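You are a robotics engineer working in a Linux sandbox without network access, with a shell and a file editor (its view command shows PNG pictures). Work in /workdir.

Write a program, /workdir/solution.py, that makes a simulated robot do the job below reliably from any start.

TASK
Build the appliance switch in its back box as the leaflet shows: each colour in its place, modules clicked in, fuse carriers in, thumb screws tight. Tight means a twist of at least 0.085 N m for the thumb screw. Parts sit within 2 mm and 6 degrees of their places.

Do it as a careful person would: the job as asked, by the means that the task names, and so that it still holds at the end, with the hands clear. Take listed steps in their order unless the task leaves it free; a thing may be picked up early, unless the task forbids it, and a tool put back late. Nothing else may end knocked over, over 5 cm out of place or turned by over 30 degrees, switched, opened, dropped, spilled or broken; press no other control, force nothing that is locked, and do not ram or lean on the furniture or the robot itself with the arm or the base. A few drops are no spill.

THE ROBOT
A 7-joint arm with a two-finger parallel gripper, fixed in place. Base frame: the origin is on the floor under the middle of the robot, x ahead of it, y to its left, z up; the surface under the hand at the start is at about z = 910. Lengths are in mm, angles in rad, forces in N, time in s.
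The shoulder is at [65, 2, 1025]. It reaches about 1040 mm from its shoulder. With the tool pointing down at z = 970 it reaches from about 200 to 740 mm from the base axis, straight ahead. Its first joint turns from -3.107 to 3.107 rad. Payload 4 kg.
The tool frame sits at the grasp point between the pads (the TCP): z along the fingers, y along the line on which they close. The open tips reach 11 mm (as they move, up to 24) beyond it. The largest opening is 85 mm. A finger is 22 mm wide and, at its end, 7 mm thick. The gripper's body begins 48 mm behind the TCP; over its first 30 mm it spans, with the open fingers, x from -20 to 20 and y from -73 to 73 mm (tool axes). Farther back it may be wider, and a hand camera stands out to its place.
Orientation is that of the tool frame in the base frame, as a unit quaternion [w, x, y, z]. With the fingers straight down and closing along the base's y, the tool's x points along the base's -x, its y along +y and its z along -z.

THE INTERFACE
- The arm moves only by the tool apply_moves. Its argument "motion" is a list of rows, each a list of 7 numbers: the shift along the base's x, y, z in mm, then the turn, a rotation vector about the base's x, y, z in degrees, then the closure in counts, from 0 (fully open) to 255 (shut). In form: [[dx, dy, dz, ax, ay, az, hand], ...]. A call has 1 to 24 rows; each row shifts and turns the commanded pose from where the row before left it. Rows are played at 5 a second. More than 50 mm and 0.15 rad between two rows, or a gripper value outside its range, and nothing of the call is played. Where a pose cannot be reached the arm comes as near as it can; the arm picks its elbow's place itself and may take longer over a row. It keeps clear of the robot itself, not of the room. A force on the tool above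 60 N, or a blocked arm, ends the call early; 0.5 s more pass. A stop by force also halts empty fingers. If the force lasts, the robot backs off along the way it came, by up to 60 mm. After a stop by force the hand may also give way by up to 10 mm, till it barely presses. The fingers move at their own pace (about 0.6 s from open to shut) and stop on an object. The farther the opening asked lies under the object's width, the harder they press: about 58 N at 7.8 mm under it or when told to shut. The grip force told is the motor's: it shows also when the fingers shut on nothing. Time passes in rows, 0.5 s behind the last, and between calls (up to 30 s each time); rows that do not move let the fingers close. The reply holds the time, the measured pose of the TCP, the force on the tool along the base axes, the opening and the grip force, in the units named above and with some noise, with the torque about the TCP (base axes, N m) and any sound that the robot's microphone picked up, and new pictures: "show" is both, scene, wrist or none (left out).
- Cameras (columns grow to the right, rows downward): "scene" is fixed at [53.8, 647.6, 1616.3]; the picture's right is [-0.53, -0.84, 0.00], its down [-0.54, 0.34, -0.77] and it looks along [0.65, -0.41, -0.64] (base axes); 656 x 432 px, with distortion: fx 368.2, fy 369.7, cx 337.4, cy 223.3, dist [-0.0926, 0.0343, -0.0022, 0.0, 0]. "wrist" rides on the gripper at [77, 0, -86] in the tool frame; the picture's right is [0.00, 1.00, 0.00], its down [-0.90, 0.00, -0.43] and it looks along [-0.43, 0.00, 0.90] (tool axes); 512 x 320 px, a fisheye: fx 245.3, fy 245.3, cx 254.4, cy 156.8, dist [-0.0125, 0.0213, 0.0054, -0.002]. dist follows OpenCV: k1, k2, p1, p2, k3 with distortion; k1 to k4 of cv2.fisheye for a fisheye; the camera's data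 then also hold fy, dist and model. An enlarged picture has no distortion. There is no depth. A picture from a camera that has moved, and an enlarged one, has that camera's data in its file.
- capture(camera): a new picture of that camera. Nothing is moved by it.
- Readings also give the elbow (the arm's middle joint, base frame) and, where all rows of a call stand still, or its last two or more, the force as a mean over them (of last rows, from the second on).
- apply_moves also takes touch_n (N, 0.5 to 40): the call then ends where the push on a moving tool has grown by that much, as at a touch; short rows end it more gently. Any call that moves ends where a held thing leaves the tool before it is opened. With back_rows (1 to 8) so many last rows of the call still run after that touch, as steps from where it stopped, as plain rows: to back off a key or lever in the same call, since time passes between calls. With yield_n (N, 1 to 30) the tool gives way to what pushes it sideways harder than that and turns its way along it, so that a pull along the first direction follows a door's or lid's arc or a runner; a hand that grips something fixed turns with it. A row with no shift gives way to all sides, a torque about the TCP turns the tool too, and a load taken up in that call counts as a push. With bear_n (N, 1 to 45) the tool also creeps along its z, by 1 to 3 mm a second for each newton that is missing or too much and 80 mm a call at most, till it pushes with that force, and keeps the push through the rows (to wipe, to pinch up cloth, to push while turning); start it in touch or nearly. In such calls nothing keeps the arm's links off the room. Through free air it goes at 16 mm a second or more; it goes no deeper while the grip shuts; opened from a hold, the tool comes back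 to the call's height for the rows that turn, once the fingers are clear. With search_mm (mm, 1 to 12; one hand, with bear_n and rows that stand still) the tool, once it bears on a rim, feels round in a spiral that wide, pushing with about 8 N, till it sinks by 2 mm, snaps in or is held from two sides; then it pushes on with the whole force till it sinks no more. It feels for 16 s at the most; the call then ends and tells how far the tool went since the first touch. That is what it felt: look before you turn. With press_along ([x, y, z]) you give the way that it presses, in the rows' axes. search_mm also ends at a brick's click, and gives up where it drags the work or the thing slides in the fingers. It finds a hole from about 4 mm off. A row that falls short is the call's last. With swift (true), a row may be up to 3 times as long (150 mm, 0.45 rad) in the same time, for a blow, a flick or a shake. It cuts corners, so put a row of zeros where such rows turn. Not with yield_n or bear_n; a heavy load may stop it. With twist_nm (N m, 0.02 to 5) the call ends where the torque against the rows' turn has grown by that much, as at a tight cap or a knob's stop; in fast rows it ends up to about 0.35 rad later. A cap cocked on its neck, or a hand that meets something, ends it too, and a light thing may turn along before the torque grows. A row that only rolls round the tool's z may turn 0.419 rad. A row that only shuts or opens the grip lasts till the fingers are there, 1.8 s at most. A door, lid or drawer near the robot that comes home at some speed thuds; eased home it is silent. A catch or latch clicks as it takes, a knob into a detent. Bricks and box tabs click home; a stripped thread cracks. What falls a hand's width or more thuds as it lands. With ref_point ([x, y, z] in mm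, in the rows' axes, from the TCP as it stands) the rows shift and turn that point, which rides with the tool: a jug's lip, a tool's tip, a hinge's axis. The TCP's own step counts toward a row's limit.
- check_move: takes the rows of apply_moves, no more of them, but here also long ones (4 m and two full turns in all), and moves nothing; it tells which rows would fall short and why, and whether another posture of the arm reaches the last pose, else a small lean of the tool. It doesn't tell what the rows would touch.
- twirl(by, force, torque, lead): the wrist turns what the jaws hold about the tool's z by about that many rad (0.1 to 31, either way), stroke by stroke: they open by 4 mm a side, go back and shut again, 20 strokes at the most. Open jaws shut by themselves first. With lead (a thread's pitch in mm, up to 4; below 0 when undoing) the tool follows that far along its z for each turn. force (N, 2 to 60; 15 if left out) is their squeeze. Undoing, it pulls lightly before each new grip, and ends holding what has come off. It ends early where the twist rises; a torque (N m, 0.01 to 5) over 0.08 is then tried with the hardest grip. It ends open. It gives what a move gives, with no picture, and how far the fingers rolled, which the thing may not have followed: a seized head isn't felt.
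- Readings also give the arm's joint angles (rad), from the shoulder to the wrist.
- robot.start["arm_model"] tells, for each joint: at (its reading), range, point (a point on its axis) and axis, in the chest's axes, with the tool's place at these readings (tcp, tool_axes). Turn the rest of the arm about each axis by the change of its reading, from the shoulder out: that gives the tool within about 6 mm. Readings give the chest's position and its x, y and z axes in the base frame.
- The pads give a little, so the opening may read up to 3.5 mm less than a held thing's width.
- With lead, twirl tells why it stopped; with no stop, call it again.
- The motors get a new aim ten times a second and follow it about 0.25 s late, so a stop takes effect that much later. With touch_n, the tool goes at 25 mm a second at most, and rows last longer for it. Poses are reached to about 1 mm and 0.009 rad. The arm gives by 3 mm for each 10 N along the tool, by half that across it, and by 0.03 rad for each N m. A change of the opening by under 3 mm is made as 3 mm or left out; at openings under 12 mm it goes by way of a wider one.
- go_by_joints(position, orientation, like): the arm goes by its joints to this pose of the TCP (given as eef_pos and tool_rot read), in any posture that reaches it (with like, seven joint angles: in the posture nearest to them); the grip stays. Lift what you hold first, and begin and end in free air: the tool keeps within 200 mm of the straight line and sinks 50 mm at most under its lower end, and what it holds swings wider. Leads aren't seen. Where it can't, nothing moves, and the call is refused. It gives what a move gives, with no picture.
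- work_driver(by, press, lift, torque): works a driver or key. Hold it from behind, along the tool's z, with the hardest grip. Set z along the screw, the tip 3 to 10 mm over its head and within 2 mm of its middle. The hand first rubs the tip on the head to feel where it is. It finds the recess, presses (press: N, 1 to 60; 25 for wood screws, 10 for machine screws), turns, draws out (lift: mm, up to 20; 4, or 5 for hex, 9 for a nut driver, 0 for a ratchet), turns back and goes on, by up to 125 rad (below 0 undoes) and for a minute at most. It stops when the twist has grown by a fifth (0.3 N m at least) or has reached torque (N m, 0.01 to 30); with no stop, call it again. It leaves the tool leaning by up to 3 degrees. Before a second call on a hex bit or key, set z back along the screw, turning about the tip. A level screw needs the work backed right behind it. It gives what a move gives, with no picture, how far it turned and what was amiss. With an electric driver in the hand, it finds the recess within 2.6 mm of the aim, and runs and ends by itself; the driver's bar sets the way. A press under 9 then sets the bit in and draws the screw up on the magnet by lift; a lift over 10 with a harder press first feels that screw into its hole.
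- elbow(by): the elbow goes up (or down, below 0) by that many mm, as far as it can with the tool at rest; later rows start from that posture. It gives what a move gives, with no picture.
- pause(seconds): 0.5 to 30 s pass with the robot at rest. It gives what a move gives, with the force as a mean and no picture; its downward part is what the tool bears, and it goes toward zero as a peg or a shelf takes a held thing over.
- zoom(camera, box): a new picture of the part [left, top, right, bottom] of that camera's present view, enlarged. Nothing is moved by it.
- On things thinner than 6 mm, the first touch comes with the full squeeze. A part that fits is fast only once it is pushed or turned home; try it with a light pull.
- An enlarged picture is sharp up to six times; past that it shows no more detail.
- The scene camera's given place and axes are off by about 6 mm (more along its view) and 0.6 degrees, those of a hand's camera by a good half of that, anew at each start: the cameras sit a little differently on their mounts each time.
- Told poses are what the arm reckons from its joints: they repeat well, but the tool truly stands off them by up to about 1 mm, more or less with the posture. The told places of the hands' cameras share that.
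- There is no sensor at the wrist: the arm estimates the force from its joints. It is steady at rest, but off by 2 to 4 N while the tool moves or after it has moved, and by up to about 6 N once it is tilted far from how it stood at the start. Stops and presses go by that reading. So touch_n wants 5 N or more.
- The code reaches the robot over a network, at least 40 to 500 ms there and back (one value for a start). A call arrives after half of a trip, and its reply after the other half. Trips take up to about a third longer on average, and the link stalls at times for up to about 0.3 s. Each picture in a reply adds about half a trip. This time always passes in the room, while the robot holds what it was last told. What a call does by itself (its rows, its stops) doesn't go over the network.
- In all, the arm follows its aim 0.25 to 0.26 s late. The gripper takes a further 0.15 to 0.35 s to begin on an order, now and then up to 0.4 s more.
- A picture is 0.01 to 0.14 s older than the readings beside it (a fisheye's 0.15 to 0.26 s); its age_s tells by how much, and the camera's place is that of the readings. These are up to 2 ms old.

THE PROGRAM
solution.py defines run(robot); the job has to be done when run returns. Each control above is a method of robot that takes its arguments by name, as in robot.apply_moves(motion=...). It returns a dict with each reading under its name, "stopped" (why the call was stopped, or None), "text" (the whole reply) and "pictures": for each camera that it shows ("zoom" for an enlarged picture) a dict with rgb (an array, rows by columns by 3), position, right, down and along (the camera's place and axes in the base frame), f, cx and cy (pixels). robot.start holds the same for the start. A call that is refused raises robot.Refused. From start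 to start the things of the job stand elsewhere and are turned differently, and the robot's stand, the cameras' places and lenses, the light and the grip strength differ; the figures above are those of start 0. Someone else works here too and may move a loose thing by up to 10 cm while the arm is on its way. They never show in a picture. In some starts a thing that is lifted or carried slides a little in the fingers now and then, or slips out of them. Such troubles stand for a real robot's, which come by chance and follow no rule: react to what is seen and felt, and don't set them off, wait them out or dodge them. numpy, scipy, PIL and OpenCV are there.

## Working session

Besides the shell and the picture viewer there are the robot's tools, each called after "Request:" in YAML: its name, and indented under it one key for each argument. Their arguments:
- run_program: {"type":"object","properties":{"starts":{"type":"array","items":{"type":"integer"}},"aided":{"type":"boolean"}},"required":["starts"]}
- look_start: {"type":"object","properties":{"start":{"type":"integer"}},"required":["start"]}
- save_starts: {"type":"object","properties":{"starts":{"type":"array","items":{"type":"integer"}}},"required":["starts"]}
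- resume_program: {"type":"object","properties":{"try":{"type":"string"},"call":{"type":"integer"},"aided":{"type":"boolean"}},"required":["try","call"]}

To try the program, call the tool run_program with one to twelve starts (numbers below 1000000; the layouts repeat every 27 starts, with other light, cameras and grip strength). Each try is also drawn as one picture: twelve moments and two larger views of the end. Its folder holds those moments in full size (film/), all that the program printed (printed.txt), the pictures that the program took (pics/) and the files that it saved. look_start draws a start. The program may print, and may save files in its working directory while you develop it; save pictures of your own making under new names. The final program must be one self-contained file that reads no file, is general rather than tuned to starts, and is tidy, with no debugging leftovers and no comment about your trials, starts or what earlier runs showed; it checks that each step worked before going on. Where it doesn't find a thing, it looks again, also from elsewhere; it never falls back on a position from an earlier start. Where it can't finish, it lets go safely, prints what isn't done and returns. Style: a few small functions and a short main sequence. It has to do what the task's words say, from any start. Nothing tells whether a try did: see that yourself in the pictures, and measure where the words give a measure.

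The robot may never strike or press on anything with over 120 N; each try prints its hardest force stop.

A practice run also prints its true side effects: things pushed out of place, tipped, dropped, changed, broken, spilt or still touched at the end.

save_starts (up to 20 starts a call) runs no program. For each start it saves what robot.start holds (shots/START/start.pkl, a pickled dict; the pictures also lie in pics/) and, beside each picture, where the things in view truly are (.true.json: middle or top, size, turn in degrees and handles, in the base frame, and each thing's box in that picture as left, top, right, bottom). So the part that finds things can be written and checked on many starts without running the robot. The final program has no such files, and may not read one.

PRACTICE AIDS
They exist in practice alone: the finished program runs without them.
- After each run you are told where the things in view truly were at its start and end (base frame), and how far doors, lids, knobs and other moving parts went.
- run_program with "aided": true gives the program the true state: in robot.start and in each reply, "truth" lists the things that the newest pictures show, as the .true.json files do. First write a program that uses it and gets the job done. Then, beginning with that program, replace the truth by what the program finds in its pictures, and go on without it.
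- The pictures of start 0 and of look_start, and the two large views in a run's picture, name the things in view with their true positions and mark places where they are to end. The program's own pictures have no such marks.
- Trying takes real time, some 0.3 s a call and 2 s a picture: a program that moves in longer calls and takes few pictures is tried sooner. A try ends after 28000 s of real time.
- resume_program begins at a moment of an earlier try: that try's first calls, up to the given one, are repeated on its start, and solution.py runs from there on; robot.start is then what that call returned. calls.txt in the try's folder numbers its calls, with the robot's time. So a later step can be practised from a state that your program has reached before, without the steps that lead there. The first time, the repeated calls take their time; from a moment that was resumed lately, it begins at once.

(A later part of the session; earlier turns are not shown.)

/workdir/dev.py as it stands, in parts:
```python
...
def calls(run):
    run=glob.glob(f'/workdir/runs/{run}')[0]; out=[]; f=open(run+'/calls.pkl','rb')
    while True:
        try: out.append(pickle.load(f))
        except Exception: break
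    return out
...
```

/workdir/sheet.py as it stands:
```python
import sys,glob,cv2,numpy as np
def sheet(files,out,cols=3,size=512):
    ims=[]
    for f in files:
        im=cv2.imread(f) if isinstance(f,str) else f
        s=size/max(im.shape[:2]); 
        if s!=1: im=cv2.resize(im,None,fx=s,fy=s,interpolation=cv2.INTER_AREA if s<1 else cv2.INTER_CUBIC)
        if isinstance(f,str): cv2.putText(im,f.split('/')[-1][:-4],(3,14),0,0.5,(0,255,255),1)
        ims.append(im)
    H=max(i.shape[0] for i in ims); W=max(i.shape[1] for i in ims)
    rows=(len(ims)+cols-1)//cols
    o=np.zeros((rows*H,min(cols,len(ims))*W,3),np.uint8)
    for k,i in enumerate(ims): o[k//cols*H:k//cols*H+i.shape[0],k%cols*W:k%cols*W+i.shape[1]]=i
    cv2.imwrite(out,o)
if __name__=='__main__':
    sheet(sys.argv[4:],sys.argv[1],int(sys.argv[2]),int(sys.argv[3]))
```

View /workdir/v/a.png

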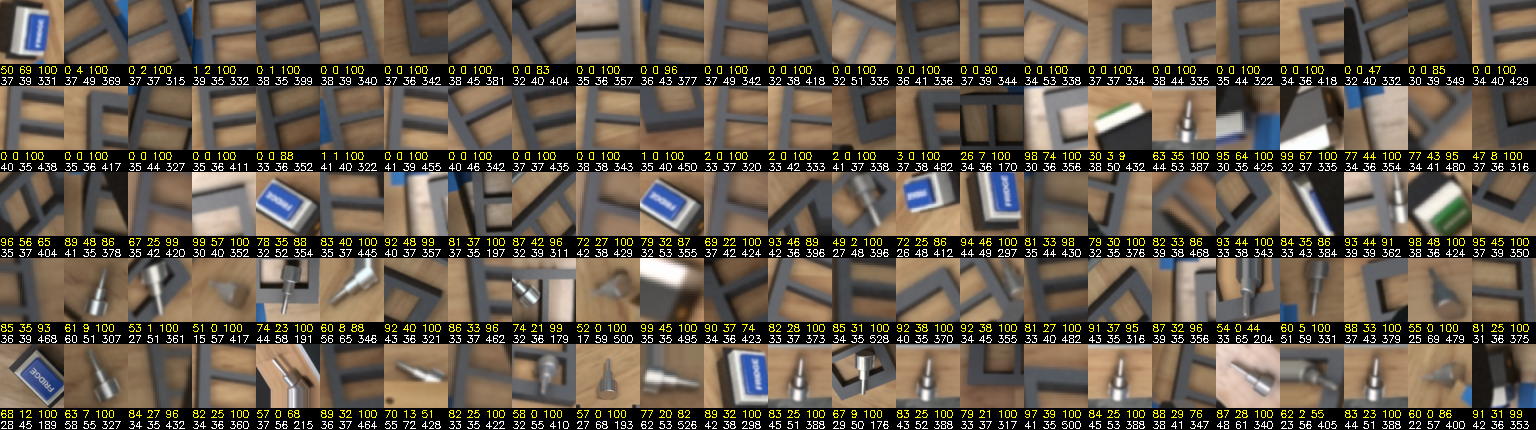

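```bash
cd /workdir && awk -F'[][ ]' '$2>=483 && $2<=515' runs/019_start12/log.txt | grep -vE "seen" | sed "s/'press_along': \[0, 0, -1\]//; s/'apply_moves', //; s/q3 [-0-9.]*//; s/'by': 12.5, 'force': 15, 'torque': 0.13, 'lead': 0.8//" | cut -c1-200 | head -48
```

```text
[483 1283s] in hand [ 0.23  0.01 -0.04] [ 0.03  0.5  -0.03] 0.81
[483 1283s] host [-0.41 -0.23  0.24  0.02  0.03 -0.05] 0.68
[484 1285s]    . ({}, 1) [524.5, 22.0, 1018.9] F [-1.1, 3.9, -2.4] op 13.9  
[485 1286s]    . ({'touch_n': 6}, 2) [524.2, 22.3, 1007.0] F [0.0, 3.4, -1.5] op 13.9  
[485 1286s] touch 15.31 [-11.05   0.75 -10.6   -0.1   -0.38  -0.16]
[486 1288s]    . ({'bear_n': 6, }, 5) [524.6, 22.5, 1006.9] F [-0.6, 4.0, 5.4] op 13.9  
[486 1288s] bore 15.21
[487 1304s]    . ({'bear_n': 10, , 'search_mm': 4}, 8) [521.8, 21.2, 995.7] F [-0.8, 3.3, -2.0] op 13.9  the tool went since the first touch: [-2.9, -1.5, -11.1]
[487 1304s] searched 4.01 [-1.94  2.93 -3.75  3.59  0.45  1.09]
[488 1305s]    . ({'bear_n': 2, }, 5) [521.9, 21.3, 996.0] F [-1.1, 3.9, 2.0] op 13.9  
[488 1305s] off middle [0.13 1.16 4.52]
[489 1307s]    . ({}, 1) [521.9, 21.4, 994.1] F [0.6, 3.4, -1.6] op 19.6  
[490 1309s]    . ({}, 4) [510.6, -19.7, 1036.2] F [0.4, 5.2, -3.2] op 19.6  
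[491 1313s]    . ({}, 16) [527.6, 40.4, 1036.0] F [-0.2, 0.4, 0.3] op 31.6  
[492 1315s]    . ({'touch_n': 7}, 2) [527.6, 40.3, 1006.1] F [1.1, 1.3, 0.4] op 31.6  
[493 1316s]    . ({}, 1) [527.7, 40.2, 1006.1] F [0.9, 1.6, 0.5] op 13.9  
[493 1316s] screw gripped 13.9 [-0.03  0.35  0.73  0.34  0.11  0.23]
[494 1321s]    . ({'bear_n': 4, }, 18) [528.2, 40.4, 1003.4] F [2.4, 1.3, -0.3] op 13.6  
[495 1322s]    . ({'bear_n': 2, }, 3) [528.0, 40.3, 1002.2] F [2.9, 1.6, 1.6] op 13.6  
[495 1322s] screw wiggled [0.27 0.25 4.63 0.34 0.46 0.23]
[496 1344s]    . ('twirl', {}, 0) [528.0, 40.8, 998.0] F [0.3, 0.1, 1.4] op 0.0  heard: thud, thud, thud, thud | fingers rolled: 3.491 | strokes: 2 | stopped: the grip shut on nothing
[496 1344s] twirled 0 [ 0.27 -0.25  8.83 -0.23  0.   19.92]
[497 1346s]    . ({}, 1) [528.1, 41.0, 1001.2] F [0.3, 1.0, -0.7] op 0.0  
[498 1348s]    . ('twirl', {}, 0) [528.2, 41.0, 1000.8] F [0.3, 0.9, -0.8] op 0.0  fingers rolled: 0.0 | strokes: 0 | stopped: the jaws are shut, and hold nothing
[498 1348s] twirled 0 [ 0.47 -0.45  6.03 -0.23  0.   19.92]
[499 1349s]    . ({}, 1) [528.0, 40.9, 1004.1] F [0.6, 1.7, -0.8] op 0.0  
[500 1351s]    . ('twirl', {}, 0) [528.0, 40.9, 1003.8] F [0.6, 1.7, -0.9] op 0.0  fingers rolled: 0.0 | strokes: 0 | stopped: the jaws are shut, and hold nothing
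[500 1351s] twirled 0 [ 0.27 -0.35  3.03 -0.23  0.   19.92]
[501 1352s]    . ({}, 1) [528.0, 40.8, 1007.2] F [0.8, 0.9, -0.8] op 0.0  
[502 1355s]    . ('twirl', {}, 0) [527.9, 40.8, 1007.0] F [0.8, 0.9, -0.8] op 0.0  fingers rolled: 0.0 | strokes: 0 | stopped: the jaws are shut, and hold nothing
[502 1355s] twirled 0 [ 0.17 -0.25 -0.17 -0.23  0.   19.92]
[503 1357s]    . ('twirl', {}, 0) [527.9, 40.8, 1007.0] F [0.8, 0.9, -0.8] op 0.0  fingers rolled: 0.0 | strokes: 0 | stopped: the jaws are shut, and hold nothing
[503 1357s] twirled 0 [ 0.17 -0.25 -0.17 -0.23  0.   19.92]
[504 1360s]    . ('twirl', {}, 0) [527.9, 40.8, 1007.0] F [0.8, 0.9, -0.8] op 0.0  fingers rolled: 0.0 | strokes: 0 | stopped: the jaws are shut, and hold nothing
[504 1360s] twirled 0 [ 0.17 -0.25 -0.17 -0.23  0.   19.92]
[505 1362s]    . ('twirl', {}, 0) [527.9, 40.8, 1007.0] F [0.7, 0.9, -0.8] op 0.0  fingers rolled: 0.0 | strokes: 0 | stopped: the jaws are shut, and hold nothing
[505 1362s] twirled 0 [ 0.17 -0.25 -0.17 -0.23  0.   19.92]
[506 1363s]    . ({}, 3) [527.6, 41.0, 1067.5] F [0.6, 0.8, -0.7] op 0.0  
[507 1365s]    . ({}, 3) [527.5, 41.2, 1067.0] F [-0.2, 0.9, -0.1] op 0.0  
[508 1366s]    . ({}, 1) [527.4, 41.4, 1067.0] F [1.6, 0.5, -0.3] op 0.0  
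[508 1366s] TROUBLE the thumb screw does not get tight 
[509 1367s]    . ({}, 1) [527.4, 41.3, 1067.1] F [1.6, 0.5, -0.3] op 0.0  
[510 1368s]    . ({}, 3) [527.7, 40.2, 1036.9] F [0.4, 0.4, -0.7] op 32.0  
[511 1371s]    . ({'touch_n': 7}, 2) [527.8, 40.7, 1006.9] F [1.2, 0.2, 0.3] op 32.0  
[512 1372s]    . ({}, 1) [527.9, 40.6, 1007.1] F [1.2, 0.2, 0.3] op 8.0  
[512 1372s] screw gripped 8.0 [ 0.17 -0.05 -0.27  0.23 -0.11  0.11]
[513 1374s]    . ({}, 1) [527.9, 40.6, 1007.1] F [1.1, 0.2, 0.3] op 32.0  
[514 1375s]    . ({}, 3) [528.0, 39.6, 1067.3] F [0.8, 2.2, -1.2] op 32.0  
```

```bash
cd /workdir && for s in 0 1 2 6 7 12 13; do echo "== $s"; grep -v "\]    \." runs/019_start$s/log.txt | awk '/plan face plate/{f=1} /plan fuse carrier/{if(g)f=0} /twirled/{g=1} f' | grep -E "in hand|host|touch|bore|search|wiggled|pressed|twirled" | sed -E 's/^\[([0-9]+) [0-9]+s\] //' | awk '/^in hand/{gsub(/ +/," "); printf "\n%s |",$0; next} /^host/{next} /^screw wig/{next} /^twirled/{printf " tw%s",$2; next} {printf " %s %s",$1,$2}' | cut -c1-200; echo; done
```

```text
== 0

in hand [-0.1 -0.23 0.05] [ 0.13 -0.03 0.02] 0.75 | touch 10.24 pressed -0.23
in hand [ 0.2 -0.17 -0.31] [ 0.08 0.73 -0.08] 0.69 | touch 14.63 bore 9.23 wiggled 4.33 tw0 tw0 tw0 tw1 tw2 pressed 0.17

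== 1

in hand [ 0.17 0.02 -0.14] [ 0.17 -0.2 -0.16] 0.79 | touch 10.47 pressed -0.7
in hand [ 0.54 -0.08 0.52] [ 0.07 1.02 -0.04] 0.76 | touch 7.51 bore 7.51 wiggled 7.51 wiggled 4.51 tw0 tw0 tw0 tw1 tw2 pressed -0.2
in hand [-0.06 0.16 0.23] [-0.06 0.72 0.03] 0.81 | touch 15.32 bore 15.22 searched 4.72 tw0 tw0 tw0 tw1 tw2 pressed -0.4

== 2

in hand [ 0.1 -0.19 -0.18] [ 0.02 -0.29 0.3 ] 0.77 | touch 11.0 pressed -0.1
in hand [ 0.16 0.05 -0.11] [ 0.01 0.37 -0.01] 0.75 | touch 7.02 bore 6.92 wiggled 4.32 tw0 tw0 tw0 tw1 tw2 pressed 0.4
in hand [ 0.54 -0.12 -0. ] [ 0.1 0.43 -0.1 ] 0.78 | touch 4.39 tw0 tw0 tw0 tw1 tw2 pressed 0.3

== 6

in hand [-0.6 -0.17 -0.31] [ 0.27 -0.17 0.37] 0.76 | touch 11.13 pressed 8.25 pressed 0.85
in hand [0.15 0.08 0.46] [ 0.01 0.51 -0.01] 0.82 | touch 14.04 bore 7.24 wiggled 7.14 wiggled 7.14
in hand [-0.01 0.08 0.05] [-0.05 1. 0.03] 0.82 | touch 7.1 bore 7.1 wiggled 7.1 wiggled 7.0
in hand [ 0.01 0.05 -0.17] [-0.04 1.1 0.02] 0.81 | touch 7.22 bore 7.12 wiggled 7.12 wiggled 7.02
in hand [ 0.02 0.12 -0.2 ] [-0.02 0.21 0.02] 0.77 | touch 7.06 bore 6.86 wiggled 6.96 wiggled 3.86 tw0 tw0 tw0 tw1 tw2 pressed 1.25
in hand [0.39 0.12 0.22] [-0.02 0.2 0.02] 0.8 | touch 15.19 bore 15.19 searched 3.39 tw0 tw0 tw0 tw1 tw2 pressed 1.35

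== 7

in hand [-1.14 0. -0.27] [ 0.08 0.04 -0.11] 0.79 | touch 11.01 pressed -0.41
in hand [ 0.62 -0.01 -0.34] [ 0.01 0.2 -0.01] 0.82 | touch 7.3 bore 7.2 wiggled 7.2 wiggled 4.3 tw0 tw0 tw0 tw1 tw2 pressed -0.01
in hand [ 0.16 -0.04 0.2 ] [ 0. 0.81 -0.01] 0.82 | touch 4.35 tw0 tw0 tw0 tw1 tw2 pressed -0.11

== 12

in hand [-0.08 0.02 -0.13] [ 0.1 0.09 -0.08] 0.75 | touch 10.92 pressed -0.83
in hand [-0.02 0.12 -0.24] [ 0.02 0.56 -0.02] 0.72 | touch 4.87 tw0 tw0 tw0 tw1 tw2 pressed -0.23
in hand [ 0.23 0.01 -0.04] [ 0.03 0.5 -0.03] 0.81 | touch 15.31 bore 15.21 searched 4.01 tw0 tw0 tw0 tw0 tw0 tw0 tw0

== 13

in hand [-0.32 -0.76 0.31] [-0.02 -0.17 -0.17] 0.75 | touch 9.69 pressed -0.57
in hand [ 0.32 -0.23 0.64] [ 0.02 -0.48 -0.01] 0.7 | touch 5.04 tw0 tw0 tw0 tw1 tw2 pressed -0.17
in hand [-1.19 -0.08 2.74] [-0.05 4.65 0.05] 0.65 | touch 3.84 tw0 tw0 tw0 tw1 tw2 pressed -0.37
```

```bash
cd /workdir && grep -hE "screw (gripped|wiggled)" runs/019_start*/log.txt | sed -E 's/^\[([0-9]+) [0-9]+s\] //' | paste - - | cut -c1-150; python3 - <<'E'
from dev import *
last=None
for n,name,kw,r in calls('019_start12'):
    if 440<n<530:
        T=[(t['centre'],t['yaw'],t.get('tilt')) for t in r.get('truth') or [] if 'screw' in t['name']]
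        if T and T!=last: print(n,name,T); last=T
E
grep -E "twirl" runs/019_start12/log.txt | grep "\]    \." | head -5 | sed "s/'by': 12.5, 'force': 15, 'torque': 0.13, 'lead': 0.8//" | cut -c1-230; ls runs/019_start12/film | head -30 | tr '\n' ' '
```

```text
screw gripped 14.0 [-0.55 -0.11  0.43  0.08  0.24 -0.06]	screw wiggled [-0.55 -0.11  0.43  0.05  0.47 -0.06]
screw gripped 14.1 [ 0.54  0.04 -0.    0.14 -0.21  0.07]	screw wiggled [ 0.52  0.14 -0.    0.13 -0.1   0.07]
screw gripped 14.1 [ 0.3   0.3   0.5  -0.23  0.   -0.  ]	screw wiggled [ 0.3   0.3   0.5  -0.23  0.   -0.  ]
screw gripped 13.9 [-0.29 -0.03  0.33  0.13 -0.1  -0.17]	screw wiggled [-0.31  0.07  0.33  0.13 -0.1  -0.17]
screw gripped 13.9 [-0.03  0.35  0.73  0.34  0.11  0.23]	screw wiggled [0.27 0.25 4.63 0.34 0.46 0.23]
screw gripped 8.0 [ 0.17 -0.05 -0.27  0.23 -0.11  0.11]	screw gripped 13.9 [ 0.47 -0.08  0.47 -0.11 -0.23  0.23]
screw wiggled [ 0.37 -0.08  0.47 -0.11 -0.23  0.23]	screw gripped 13.9 [ 0.21  0.23  0.37 -0.23 -0.23 -0.  ]
screw wiggled [ 0.21  0.23  0.37 -0.34 -0.23 -0.  ]	screw gripped 13.9 [ 0.32 -0.06 -0.5  -0.05 -0.25 -0.13]
screw wiggled [ 0.32 -0.06 -0.5  -0.05 -0.25 -0.13]	screw gripped 13.9 [-0.14  0.15  0.1  -0.24  0.08 -0.06]
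screw wiggled [-0.14  0.15  0.1  -0.24  0.08 -0.06]	screw gripped 13.9 [ 0.86 -0.44 -0.55 -0.23 -0.11  0.34]
screw wiggled [ 0.86 -0.44 -0.55 -0.23  0.    0.34]	screw gripped 13.9 [0.44 0.25 0.45 0.   0.   0.17]
screw wiggled [0.34 0.28 0.45 0.01 0.11 0.06]	screw gripped 14.0 [ 0.11 -0.26  0.11 -0.3   0.12  0.08]
screw wiggled [ 0.11 -0.26  0.11 -0.3   0.12  0.08]	screw gripped 14.0 [-0.52  0.09  0.51 -0.25  0.05  0.34]
screw wiggled [-0.43  0.14  0.51 -0.28  0.16  0.34]	
441 apply_moves [([601.0, -255.0, 917.0], 114.0, 90)]
469 apply_moves [([602.0, -255.0, 917.0], 114.0, 90)]
470 apply_moves [([601.0, -255.0, 962.0], 114.0, 90)]
471 apply_moves [([507.0, 260.0, 947.0], -149.0, 90)]
472 apply_moves [([507.0, 260.0, 917.0], -151.0, 90)]
473 apply_moves [([507.0, 260.0, 917.0], -150.0, 90)]
481 apply_moves [([507.0, 260.0, 962.0], -150.0, 90)]
482 apply_moves [([528.0, 41.0, 1005.0], -107.0, 0)]
484 apply_moves [([528.0, 41.0, 998.0], -107.0, 1)]
485 apply_moves [([528.0, 41.0, 985.0], -107.0, 1)]
486 apply_moves [([528.0, 42.0, 985.0], -107.0, 1)]
487 apply_moves [([527.0, 40.0, 977.0], -108.0, 3)]
488 apply_moves [([527.0, 40.0, 977.0], -108.0, 4)]
489 apply_moves [([527.0, 37.0, 977.0], -108.0, 14)]
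493 apply_moves [([526.0, 39.0, 977.0], -108.0, 10)]
494 apply_moves [([525.0, 39.0, 981.0], -117.0, 11)]
495 apply_moves [([525.0, 39.0, 980.0], -117.0, 12)]
496 twirl [([187.0, 1381.0, 5.0], 171.0, 77)]
[450 1073s]    . ('twirl', {}, 0) [527.3, 161.6, 1004.8] F [0.8, 2.4, -1.1] op 21.6 q3 0.8 fingers rolled: 12.497 | strokes: 5
[451 1131s]    . ('twirl', {}, 0) [527.4, 161.1, 1003.6] F [0.6, 0.4, 0.0] op 21.6 q3 0.73 fingers rolled: 12.497 | strokes: 5
[453 1192s]    . ('twirl', {}, 0) [527.6, 161.4, 1003.7] F [0.3, 1.5, -0.8] op 21.6 q3 0.82 fingers rolled: 12.497 | strokes: 5
[455 1214s]    . ('twirl', {}, 0) [527.6, 161.2, 1006.3] F [1.1, 0.8, -0.6] op 21.6 q3 0.15 fingers rolled: 0.035 | strokes: 2 | stopped: the twist at the wrist rose to the torque asked for
[456 1226s]    . ('twirl', {}, 0) [527.6, 161.2, 1006.3] F [0.3, 1.0, 0.2] op 21.6 q3 0.15 fingers rolled: 0.017 | strokes: 2 | stopped: the twist at the wrist rose to the torque asked for
00_0s.png 01_53s.png 02_106s.png 03_158s.png 04_255s.png 05_394s.png 06_609s.png 07_798s.png 08_986s.png 09_1192s.png 10_1494s.png 11_1809s.png 
```

```bash
cd /workdir && wc -l src/*.py && cat src/a_geom.py src/b_shapes.py src/c_vision.py
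```

```text
  130 src/a_geom.py
  105 src/b_shapes.py
  198 src/c_vision.py
  154 src/d_arm.py
  112 src/e_kinds.py
  101 src/f_room.py
  308 src/g_sight.py
  112 src/h_plan.py
  260 src/i_work.py
   73 src/j_main.py
   37 src/z_dev.py
 1590 total
"""Builds the appliance switch in its back box, guided by the wrist camera.

Lengths are in mm, turns in degrees, joint angles in rad. A pose is a 4 x 4 matrix, and so is a
cuboid: it maps the cube from -1 to 1. The bench frame lies on the work top under the middle of
the back box, with x to the right and y to the back as seen from the FRONT label.
"""
from contextlib import suppress
from dataclasses import dataclass
from functools import lru_cache, reduce
from itertools import product

import cv2
import numpy as np
from numpy.linalg import inv, norm
from scipy.optimize import least_squares
from scipy.sparse import csgraph, csr_matrix
from scipy.spatial.transform import Rotation

X, Y, Z = np.eye(3)
SAME = np.eye(4)
NOTHING = np.zeros((0, 4, 4))


class Trouble(Exception):
    """A step did not work as planned."""


# ---------------------------------------------------------------- geometry

def pose(rotation, position=(0, 0, 0)):
    T = np.eye(4)
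    T[:3, :3], T[:3, 3] = rotation, position
    return T


def shift(*by):
    return pose(np.eye(3), np.ravel(by))


def turn(axis, degrees=1.0):
    return pose(cv2.Rodrigues(np.radians(np.asarray(axis, float) * degrees))[0])


def twist(x):
    """The pose of a shift x[:3] and a rotation vector x[3:]."""
    return pose(turn(x[3:])[:3, :3], x[:3])


def untwist(T):
    return np.r_[T[:3, 3], Rotation.from_matrix(T[:3, :3]).as_rotvec(degrees=True)]


def apart(A, B):
    """The distance and the angle between two poses."""
    d = untwist(inv(A) @ B)
    return norm(d[:3]), norm(d[3:])


def carry(T, points):
    return np.asarray(points, float) @ T[:3, :3].T + T[:3, 3]


def unit(v):
    return v / (norm(v, axis=-1, keepdims=True) + 1e-12)


def aimed(position, z, y):
    return pose(np.array([np.cross(y, z), y, z]).T, position)


def heading(v):
    return np.degrees(np.arctan2(v[1], v[0]))


def raised(T, by):
    return shift(0, 0, by) @ T


def backed(T, by):
    return T @ shift(0, 0, -by)


def between(A, B, share):
    return A @ twist(share * untwist(inv(A) @ B))


def line(start, goal, step=45):
    distance, angle = apart(start, goal)
    n = int(max(distance / step, angle / 8)) + 1
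    return [between(start, goal, k / n) for k in range(1, n + 1)]


def cuboid(*spans):
    low, high = np.sort(np.array(spans, float)).T
    return pose(np.diag(high - low) / 2, (high + low) / 2)


def grown(cuboids, by):
    return np.dstack([cuboids[..., :3] + by * unit(cuboids[..., :3].swapaxes(1, 2)).swapaxes(1, 2), cuboids[..., 3:]])


def lowest(cuboids):
    return (cuboids[..., 2, 3] - abs(cuboids[..., 2, :3]).sum(-1)).min(-1)


def gap(A, B, enough=30):
    """The least distance between two sets of cuboids, by their separating axes."""
    reach = abs(A[:, None, :3, :3]).sum(-1) + abs(B[:, :3, :3]).sum(-1)
    i, j = np.nonzero((abs(A[:, None, :3, 3] - B[:, :3, 3]) - reach).max(-1) < enough)
    if not len(i):
        return enough
    a, b = A[i, :3, :3].swapaxes(1, 2), B[j, :3, :3].swapaxes(1, 2)
    axes = unit(np.hstack([a, b, np.cross(a[:, :, None], b[:, None]).reshape(-1, 9, 3)]))
    spans = abs(axes @ np.dstack([(A[i] - B[j])[:, :3, 3:], A[i, :3, :3], B[j, :3, :3]]))
    return min(enough, (spans[..., 0] - spans[..., 1:].sum(-1)).max(1).min())


def hidden(cuboids, eye, points):
    """Which points lie behind one of the cuboids as seen from eye."""
    rays = points.reshape(-1, 3) - eye
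    behind, low, high = np.zeros(len(rays), bool), np.minimum(rays.min(0), 0), np.maximum(rays.max(0), 0)
    for C in cuboids:
        if (abs(C[:3, 3] - eye - (low + high) / 2) < abs(C[:3, :3]).sum(1) + (high - low) / 2).all():
            U = inv(C)
            slope, start = U[:3, :3] @ rays.T + 1e-12, carry(U, eye)[:, None]
            middle, half = -start / slope, 1 / abs(slope)
            behind |= (middle - half).max(0).clip(0) < (middle + half).min(0).clip(None, 1)
    return behind.reshape(points.shape[:-1])


# ---------------------------------------------------------------- shapes

NONE, ANY, DARK, LIGHT, METAL, ORANGE, RED, YELLOW, GREEN, BLUE, TAPE = range(-2, 9)


class Solid:
    """A convex prism or frustum between two rings of corners."""

    def __init__(self, low, high, paint):
        n, corners = len(low), np.vstack([low, high])
        i, j = np.arange(n), np.roll(np.arange(n), -1)
        self.paint, self.cuboid = paint, cuboid(*zip(corners.min(0), corners.max(0)))
        self.normals = unit(np.vstack([np.cross(low[j] - low, high - low), -Z, Z]))
        self.offsets = (self.normals * np.vstack([low, low[0], high[0]])).sum(1)
        self.edges = corners[np.c_[np.r_[i, i + n, j], np.r_[j, j + n, j + n]]]
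        self.faces = np.c_[np.r_[i, i, i], np.r_[[n] * n, [n + 1] * n, j]]
        self.sharp = self.normals[self.faces].prod(1).sum(1) < 0.8

    def depth(self, eye, rays):
        """At which multiple of each ray it enters the solid."""
        slope = self.normals @ rays.T + 1e-9
        t = (self.offsets - 0.02 - self.normals @ eye)[:, None] / slope
        enter, leave = np.where(slope < 0, t, 0).max(0), np.where(slope > 0, t, np.inf).min(0)
        return np.where(enter < leave, enter, np.inf)


class Shape:
    def __init__(self, *solids):
        self.solids, self.cuboids = solids, np.array([s.cuboid for s in solids])
        corners = np.vstack([s.edges[:, 0] for s in solids])
        self.middle, self.radius = (corners.min(0) + corners.max(0)) / 2, norm(np.ptp(corners, axis=0)) / 2
        self.corners, self.paints = corners, sorted({s.paint for s in solids} - {ANY})

    def cast(self, eye, rays):
        """The paint that each ray meets, and how deep it lies."""
        depths, paints = np.array([s.depth(eye, rays) for s in self.solids]), np.array([s.paint for s in self.solids])
        return np.where(np.isfinite(depths).any(0), paints[depths.argmin(0)], NONE), depths.min(0)

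    def outline(self, eye):
        """Points on the edges that are seen from eye, and the edges' directions."""
        edges = []
        for s in self.solids:
            facing = (s.normals @ eye > s.offsets)[s.faces].sum(1)
            edges += list(s.edges[(facing == 1) | (facing == 2) & s.sharp])
        start, span = np.array(edges)[:, 0], np.diff(edges, axis=1)[:, 0]
        counts = (norm(span, axis=1) / (0.8 + self.radius / 40)).round().astype(int)
        k, t = np.repeat(np.arange(len(edges)), counts), np.hstack([(np.arange(n) + 0.5) / n for n in counts if n])
        rays, directions = start[k] + t[:, None] * span[k] - eye, unit(span[k])
        aside, seen = 0.5 * unit(np.cross(rays, directions)), self.cast(eye, rays)[1] > 1
        (left, near), (right, far) = (self.cast(eye, rays + side * aside) for side in (-1, 1))
        real = (left != right) | (abs(np.minimum(near + far, 9) - 2) * norm(rays, axis=1) > 0.25)
        return eye + rays[seen & real], directions[seen & real]


def block(x, y, z, paint, at=(0, 0), taper=0):
    ring = np.array([[-1, -1], [1, -1], [1, 1], [-1, 1]]) / 2
    sizes = np.array([x, y]) - 2 * np.array([[max(-taper, 0)], [max(taper, 0)]])
    return Solid(*(np.c_[ring * size + at, [height] * 4] for size, height in zip(sizes, z)), paint)


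def rod(diameters, z):
    ring = np.array([turn(Z, angle)[:2, 0] for angle in range(0, 360, 30)]) * 0.505
    return Solid(*(np.c_[ring * d, [height] * 12] for d, height in zip(diameters, z)), METAL)


def ladder(length, width, window, z, paint, y=0):
    """A slab with a row of four windows."""
    rail, end, inner = (width - window[1]) / 2, (length - 84 - window[0]) / 2, (z[0] + 0.05, z[1] - 0.05)
    return ([block(length, rail, z, paint, (0, y + s * (width - rail) / 2)) for s in (-1, 1)]
            + [block(28 - window[0], window[1] + 1, inner, paint, (x, y)) for x in (-28, 0, 28)]
            + [block(end, window[1] + 1, inner, paint, (s * (length - end) / 2, y)) for s in (-1, 1)])


def collar(outer, inner, z, paint, at=(0, 0)):
    """A block with an upright hole through it."""
    x, y = np.subtract(outer, inner) / 2
    return ([block(x, outer[1], z, paint, (at[0] + s * (outer[0] - x) / 2, at[1])) for s in (-1, 1)]
            + [block(inner[0] + 0.5, y, (z[0], z[1] - 0.05), paint, (at[0], at[1] + s * (outer[1] - y) / 2))
               for s in (-1, 1)])


SCREW_X, ROW_Y, COLUMNS_X = 60.3, 31, (-42, -14, 14, 42)
MODULE_BASE = (block(22, 36, (-22, -20), DARK, taper=-2), block(22, 36, (-20, 0), DARK), block(26, 42, (0, 2), DARK))
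SWITCH = Shape(*MODULE_BASE, block(21, 32, (2, 12.5), LIGHT), block(21, 32, (12.5, 14), LIGHT, taper=1.5),
               block(16, 25, (14, 17.5), ANY))
FUSE = Shape(*MODULE_BASE, *collar((21, 32), (13, 25), (2, 14), LIGHT))
FRAME = Shape(*ladder(130.4, 52.6, (23, 37), (0, 8), DARK))
CARRIER = Shape(block(12, 24, (0, 23), ORANGE), block(12, 24, (23, 24), ORANGE, taper=1),
                *(block(12.2, 4.4, (0.1, 5), YELLOW, (0, y)) for y in (-8, 8)))
SCREW = Shape(rod((1.6, 3.5), (0, 1)), rod((3.5, 3.5), (1, 15.4)), rod((8, 8), (15.4, 24.4)), rod((14, 14), (24.4, 35)))
PLATE = Shape(*(s for y in (-ROW_Y, ROW_Y) for s in ladder(146, 35, (22.6, 33.6), (0, 8), LIGHT, y)[2:]),
              *(block(146, 25.2, (0, 8), LIGHT, (0, y)) for y in (-60.4, 60.4)),
              block(2 * SCREW_X - 4.2, 28.4, (0, 8), LIGHT),
              *(block(10.6, 28.4, (0, 8), LIGHT, (x, 0)) for x in (-67.7, 67.7)),
              *(block(6, 12.1, (0, 7.95), LIGHT, (x * SCREW_X, y)) for x in (-1, 1) for y in (-8.15, 8.15)))
BOX = Shape(*collar((137.2, 131.5), (132, 126), (18, 49.1), METAL), block(132, 126, (18, 20.7), METAL),
            *(block(10.2, 126, (20.7, 41.5), METAL, (x * 60.9, 0)) for x in (-1, 1)),
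            *(block(10.2, 5, (41.5, 48.7), METAL, (x * 60.9, y)) for x in (-1, 1) for y in (-60.5, 60.5)),
            *(s for x in (-1, 1) for s in collar((10.2, 8), (4.2, 4.2), (41.5, 49.1), METAL, (x * 60.9, 0))))
PLATE_STAND = shift(285.5, -35.5, 22)
BENCH = Shape(*(block(20, 35, (0, 18), TAPE, (x, y)) for x in (-97, 97) for y in (-60, 60)),
              block(137, 132, (20, 50), METAL),
              *(block(146, 26, (22, 30), LIGHT, PLATE_STAND[:2, 3] + (0, y)) for y in (-60, 0, 60)),
              *(block(19, 96, (22, 30), LIGHT, PLATE_STAND[:2, 3] + (x, 0)) for x in (-63, 63)))
LEAFLET, LEAFLET_FOOT = (Shape(block(430, 6, (0, height), LIGHT, (0, 3))) for height in (305, 60))
# ---------------------------------------------------------------- vision

WOOD = np.array([1.215, 1, 0.77])
COLOURS = (21, 10, 0.46), (0, 12, 0.3), (50, 13, 0.42), (135, 40, 0.17), (233, 15, 0.25), (208, 10, 0.35)
SHIFTS = np.linspace(-1, 1, 41)


def ramp(value, zero, one):
    return np.clip((value - zero) / (one - zero), 0, 1)


def blur(image, sigma):
    return cv2.GaussianBlur(image, (0, 0), sigma)


def camera_pose(picture):
    axes = np.array([picture["right"], picture["down"], picture["along"]]).T
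    return pose(Rotation.from_matrix(axes).as_matrix(), picture["position"])


def wood_colour(rgb):
    hue, saturation, _ = cv2.split(cv2.cvtColor(rgb, cv2.COLOR_RGB2HSV))
    wood = (abs(hue - 31) < 10) & (abs(saturation - 0.37) < 0.14)
    return np.median(rgb[wood], 0) if wood.mean() > 0.05 else 0.48 * WOOD


def paint_maps(rgb):
    """For each pixel, how much it looks like each paint. Greyness and brightness count against the wood's."""
    hue, saturation, value = cv2.split(cv2.cvtColor(rgb, cv2.COLOR_RGB2HSV))
    value = value / wood_colour(rgb)[0]
    wood = np.float32((abs(hue - 30) < 12) & (saturation > 0.1) & (saturation < 0.55) & (value > 0.7))
    warmth = (cv2.blur(wood * saturation, (71, 71)) + 0.07) / (cv2.blur(wood, (71, 71)) + 0.2)
    warm = np.where(abs(hue - 220) < 60, 0.5, 1) * saturation / warmth
    grey = ramp(warm, 0.62, 0.38)
    colours = [ramp(abs((hue - middle + 180) % 360 - 180), width + 3, width - 3)
               * ramp(saturation * value / (value + 0.08), least, least + 0.1) for middle, width, least in COLOURS]
    return np.float32(np.dstack([np.maximum(grey * ramp(value, 1.0, 0.75), ramp(value, 0.33, 0.22)),
                                 grey * ramp(value, 0.55, 0.85), ramp(warm, 0.8, 0.55), *colours]))


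def edge_field(image, faint):
    """The edges of an image as unit vectors at twice their angle, so that both senses agree."""
    gx, gy = (np.atleast_3d(cv2.Sobel(image, -1, *order, scale=1 / 8)) for order in ((1, 0), (0, 1)))
    xx, yy, xy = (gx * gx).sum(-1), (gy * gy).sum(-1), (gx * gy).sum(-1)
    return np.dstack([xx - yy, 2 * xy]) / (xx + yy + faint ** 2)[..., None]


class View:
    """An enlarged picture, with its camera's pose and the cuboids of the hand that is in it."""

    def __init__(self, picture, T, hand, gains):
        self.T, self.hand = T, hand
        self.eye, self.f, self.centre = self.T[:3, 3], picture["f"], np.array([picture["cx"], picture["cy"]])
        self.rgb = blur(np.float32(picture["rgb"] * gains / 255), 0.8)
        self.paints, self.size = paint_maps(self.rgb), np.array(self.rgb.shape[1::-1])

    def project(self, points):
        v = (points - self.eye) @ self.T[:3, :3]
        return v[..., :2] / np.maximum(v[..., 2:], 1) * self.f + self.centre

    def sees(self, points, covers=NOTHING):
        inside = (abs(self.project(points) - self.size / 2) < self.size / 2 - 3).all(-1)
        return inside & ~hidden(np.vstack([self.hand, covers]), self.eye, points)

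    def onto(self, points, height):
        """Where the lines of sight through these points cross a level."""
        return self.eye + (points - self.eye) * (height - self.eye[2]) / (points[..., 2:] - self.eye[2])

    def sample(self, image, points):
        pixels = self.project(points).astype(np.float32)
        return np.dstack([cv2.remap(layer, pixels, None, cv2.INTER_LINEAR, borderMode=cv2.BORDER_REPLICATE)
                          for layer in cv2.split(image)])

    def mask(self, cuboids):
        """The pixels that the cuboids cover."""
        mask = np.zeros(self.rgb.shape[:2], np.float32)
        for C in cuboids:
            corners = self.project(carry(C, list(product((-1, 1), repeat=3)))).round().astype(np.int32)
            cv2.fillConvexPoly(mask, cv2.convexHull(corners), 1)
        return mask

    def fade(self, cuboids):
        """Takes an evenly grey thing out of the metal paint, all but the brighter things on it."""
        inside, tone = self.mask(cuboids) > 0, self.rgb[..., 2]
        if inside.any():
            self.paints[..., METAL] *= 1 - self.mask(grown(cuboids, 2)) * ramp(tone / np.median(tone[inside]), 1.35, 1.1)

    def changes(self, before, corners):
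        """Where the picture differs from an earlier one from about the same place, both showing the four corners."""
        warp = cv2.getPerspectiveTransform(np.float32(before.project(corners)), np.float32(self.project(corners)))
        then = np.log(cv2.warpPerspective(before.rgb, warp, self.size.tolist(), borderMode=cv2.BORDER_REPLICATE) + 0.04)
        now, near = np.log(self.rgb + 0.04), np.ones((5, 5))
        now -= np.median(now - then)
        return ramp(np.maximum(cv2.erode(then, near) - now, now - cv2.dilate(then, near)).max(2), 0.1, 0.25)

    def ground(self, middle, cells, cell, covers=NOTHING):
        """A level grid of points, and at each the paints, whether it is seen, and the edge field."""
        k = np.arange(-cells, cells + 1) * cell
        grid = middle + k[None, :, None] * X + k[:, None, None] * Y
        seen = self.sees(grid, covers).astype(np.float32)
        smooth = max(0.3, 0.45 * cell * self.f / norm(middle - self.eye))
        paints, tones = self.sample(blur(self.paints, smooth), grid), self.sample(blur(self.rgb, smooth), grid)
        edges = edge_field(np.sqrt(tones + 0.02), 0.03) * cv2.erode(seen, np.ones((3, 3)))[..., None]
        return grid, np.dstack([paints * seen[..., None], seen, edges])


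def template(shape, T, view, grid):
    """Weights for the layers of View.ground that favour the shape at this pose, and their mass."""
    rays = (grid - view.eye).reshape(-1, 3) @ T[:3, :3]
    paint = shape.cast(carry(inv(T), view.eye), rays)[0].reshape(grid.shape[:2])
    masks = np.float32(np.dstack([paint == p for p in shape.paints]))
    ring = np.subtract(*(cv2.dilate(np.float32(paint != NONE), np.ones((n, n))) for n in (9, 3)))[..., None]
    edges = edge_field(masks, 0.2) * 1.2
    weights = np.dstack([2 * masks - ring * masks.sum((0, 1)) / ring.sum(), -masks.sum(-1), edges])
    return np.float32(weights), masks.sum(-1) + norm(edges, axis=-1)


def search(view, shape, poses, radius, covers, cell=None):
    """Slides each pose of the shape over its level. Gives them, the best first, each with how well its seen part matches."""
    middles = [carry(T, shape.middle) for T in poses]
    middle, results, cell = np.mean(middles, 0), [], cell or 0.6 + shape.radius / 40
    extent = max(abs(view.onto(carry(T, shape.corners), middle[2]) - middle).max() for T in poses)
    inner, slack = int(extent / cell) + 5, int(radius / cell) + 1
    grid, features = view.ground(middle, inner + slack, cell, covers)
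    layers = cv2.split(features[..., shape.paints + [-3, -2, -1]])
    for T, own_middle in zip(poses, middles):
        weights, mass = template(shape, T, view, grid[slack:-slack, slack:-slack])
        scores = sum(cv2.matchTemplate(*pair, cv2.TM_CCORR) for pair in zip(layers, cv2.split(weights)))
        i, j = np.unravel_index(scores.argmax(), scores.shape)
        moved = view.onto(view.onto(own_middle, middle[2]) + grid[i + inner, j + inner] - middle, own_middle[2])
        seen = layers[-3][i:i + len(mass), j:j + len(mass)]
        results.append((scores[i, j], shift(moved - own_middle) @ T, scores[i, j] / ((mass * (0.1 + seen)).sum() + 1)))
    return [result[1:] for result in sorted(results, key=lambda result: -result[0])]


def edge_marks(view, shape, T, reach, covers):
    """The shape's visible edge points, the picture's direction across each (in mm a pixel), and for
    each of the SHIFTS across it the offset and the strength of the nearest edge of the picture."""
    points, directions = shape.outline(carry(inv(T), view.eye))
    seen = view.sees(carry(T, points), covers)
    points, directions = points[seen], directions[seen]
    if len(points) < 5:
        raise Trouble("it is out of sight")
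    scale = view.f / ((carry(T, shape.middle) - view.eye) @ view.T[:3, 2])
    pixels = view.project(carry(T, points))
    along = unit(view.project(carry(T, points + 0.1 * directions)) - pixels)
    across, k = along[:, ::-1] * [-1, 1], np.arange(-int(reach * scale) - 4, int(reach * scale) + 5)
    probes = pixels[:, None, None] + k[:, None, None] * across[:, None, None] + np.arange(-3, 4, 1.5)[:, None] * along[:, None, None]
    profiles = cv2.remap(view.rgb, probes.reshape(len(points), -1, 2).astype(np.float32), None, cv2.INTER_LINEAR,
                         borderMode=cv2.BORDER_REPLICATE).reshape(len(points), len(k), 5, 3).mean(2)
    slopes = norm(profiles[:, 2:] - profiles[:, :-2], axis=2) / 2
    before, here, after = slopes[:, :-2], slopes[:, 1:-1], slopes[:, 2:]
    contrast = here / np.sqrt(profiles[:, 2:-2].mean(2) + 0.05)
    peak = (here >= before) & (here > after) & (contrast > 0.012)
    offsets = (k[2:-2] + np.clip((before - after) / (2 * (before - 2 * here + after) - 1e-9), -0.5, 0.5)) / scale
    strengths = peak * ramp(contrast, 0.008, 0.06) ** 0.5
    distances = abs(offsets[:, None] - reach * SHIFTS[:, None]) + 0.3 * (1 - strengths[:, None]) + 99 * ~peak[:, None]
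    nearest = np.arange(len(points))[:, None], distances.argmin(2)
    return points, across / scale, offsets[nearest], strengths[nearest]


def fit(views, shape, place, sigma, covers):
    """Finds the x, of about the size sigma, for which the pose place(x) lays the shape's edges on
    the pictures' edges. Gives that pose and the share of the edges that the pictures bear out."""
    found, steps = np.zeros(len(sigma)), np.eye(len(sigma))
    for starts, reach in ((150, 2.5 * max(sigma[:3]) + 1), (20, 2), (1, 1)):
        marks = [edge_marks(view, shape, place(found * sigma), reach, covers) for view in views]
        _, across, offsets, strengths = map(np.vstack, zip(*marks))
        pixels = np.array([np.vstack([view.project(carry(T, mark[0])) for view, mark in zip(views, marks)])
                           for T in (place(x * sigma) for x in (found, *(found + 0.01 * steps)))])
        J = ((pixels[1:] - pixels[0]) * across).sum(-1).T * 100
        x = found + np.random.default_rng(0).normal(size=(starts, len(sigma))) * np.sqrt(np.c_[:starts] / 150)
        for tolerance in np.geomspace(0.3 * reach + 0.4, 0.25 + 0.8 * norm(across[0]), 8):
            moved = (x - found) @ J.T
            nearest = np.arange(len(J)), np.searchsorted(SHIFTS[:-1] * reach, moved)
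            miss = offsets[nearest] - moved
            weights = strengths[nearest] / (1 + (miss / tolerance) ** 2) ** 2
            weighted = 3 * weights[:, None] * J.T
            x += np.linalg.solve(weighted @ J + steps, weighted @ miss[..., None] - x[..., None])[..., 0]
        winner = (weights.sum(1) - (x ** 2).sum(1)).argmax()
        found = x[winner]
    return place(found * sigma), weights[winner].mean()


def refine(views, shape, T, sigma, covers=NOTHING, axes=SAME):
    """The pose fitted to the pictures, free by sigma along and about the axes, and its support."""
    pivot = pose(axes[:3, :3], carry(T, shape.middle))
    rest = inv(pivot) @ T
    return fit(views, shape, lambda x: pivot @ twist(x) @ rest, np.array(sigma, float), covers)


def best(fits):
    return max(fits, key=lambda fit: fit[1], default=(None, 0))


def likeliest(fits):
    """The first of some fits, unless a later one is clearly better borne out."""
    return reduce(lambda first, other: other if other[1] > first[1] + 0.05 else first, fits)
```

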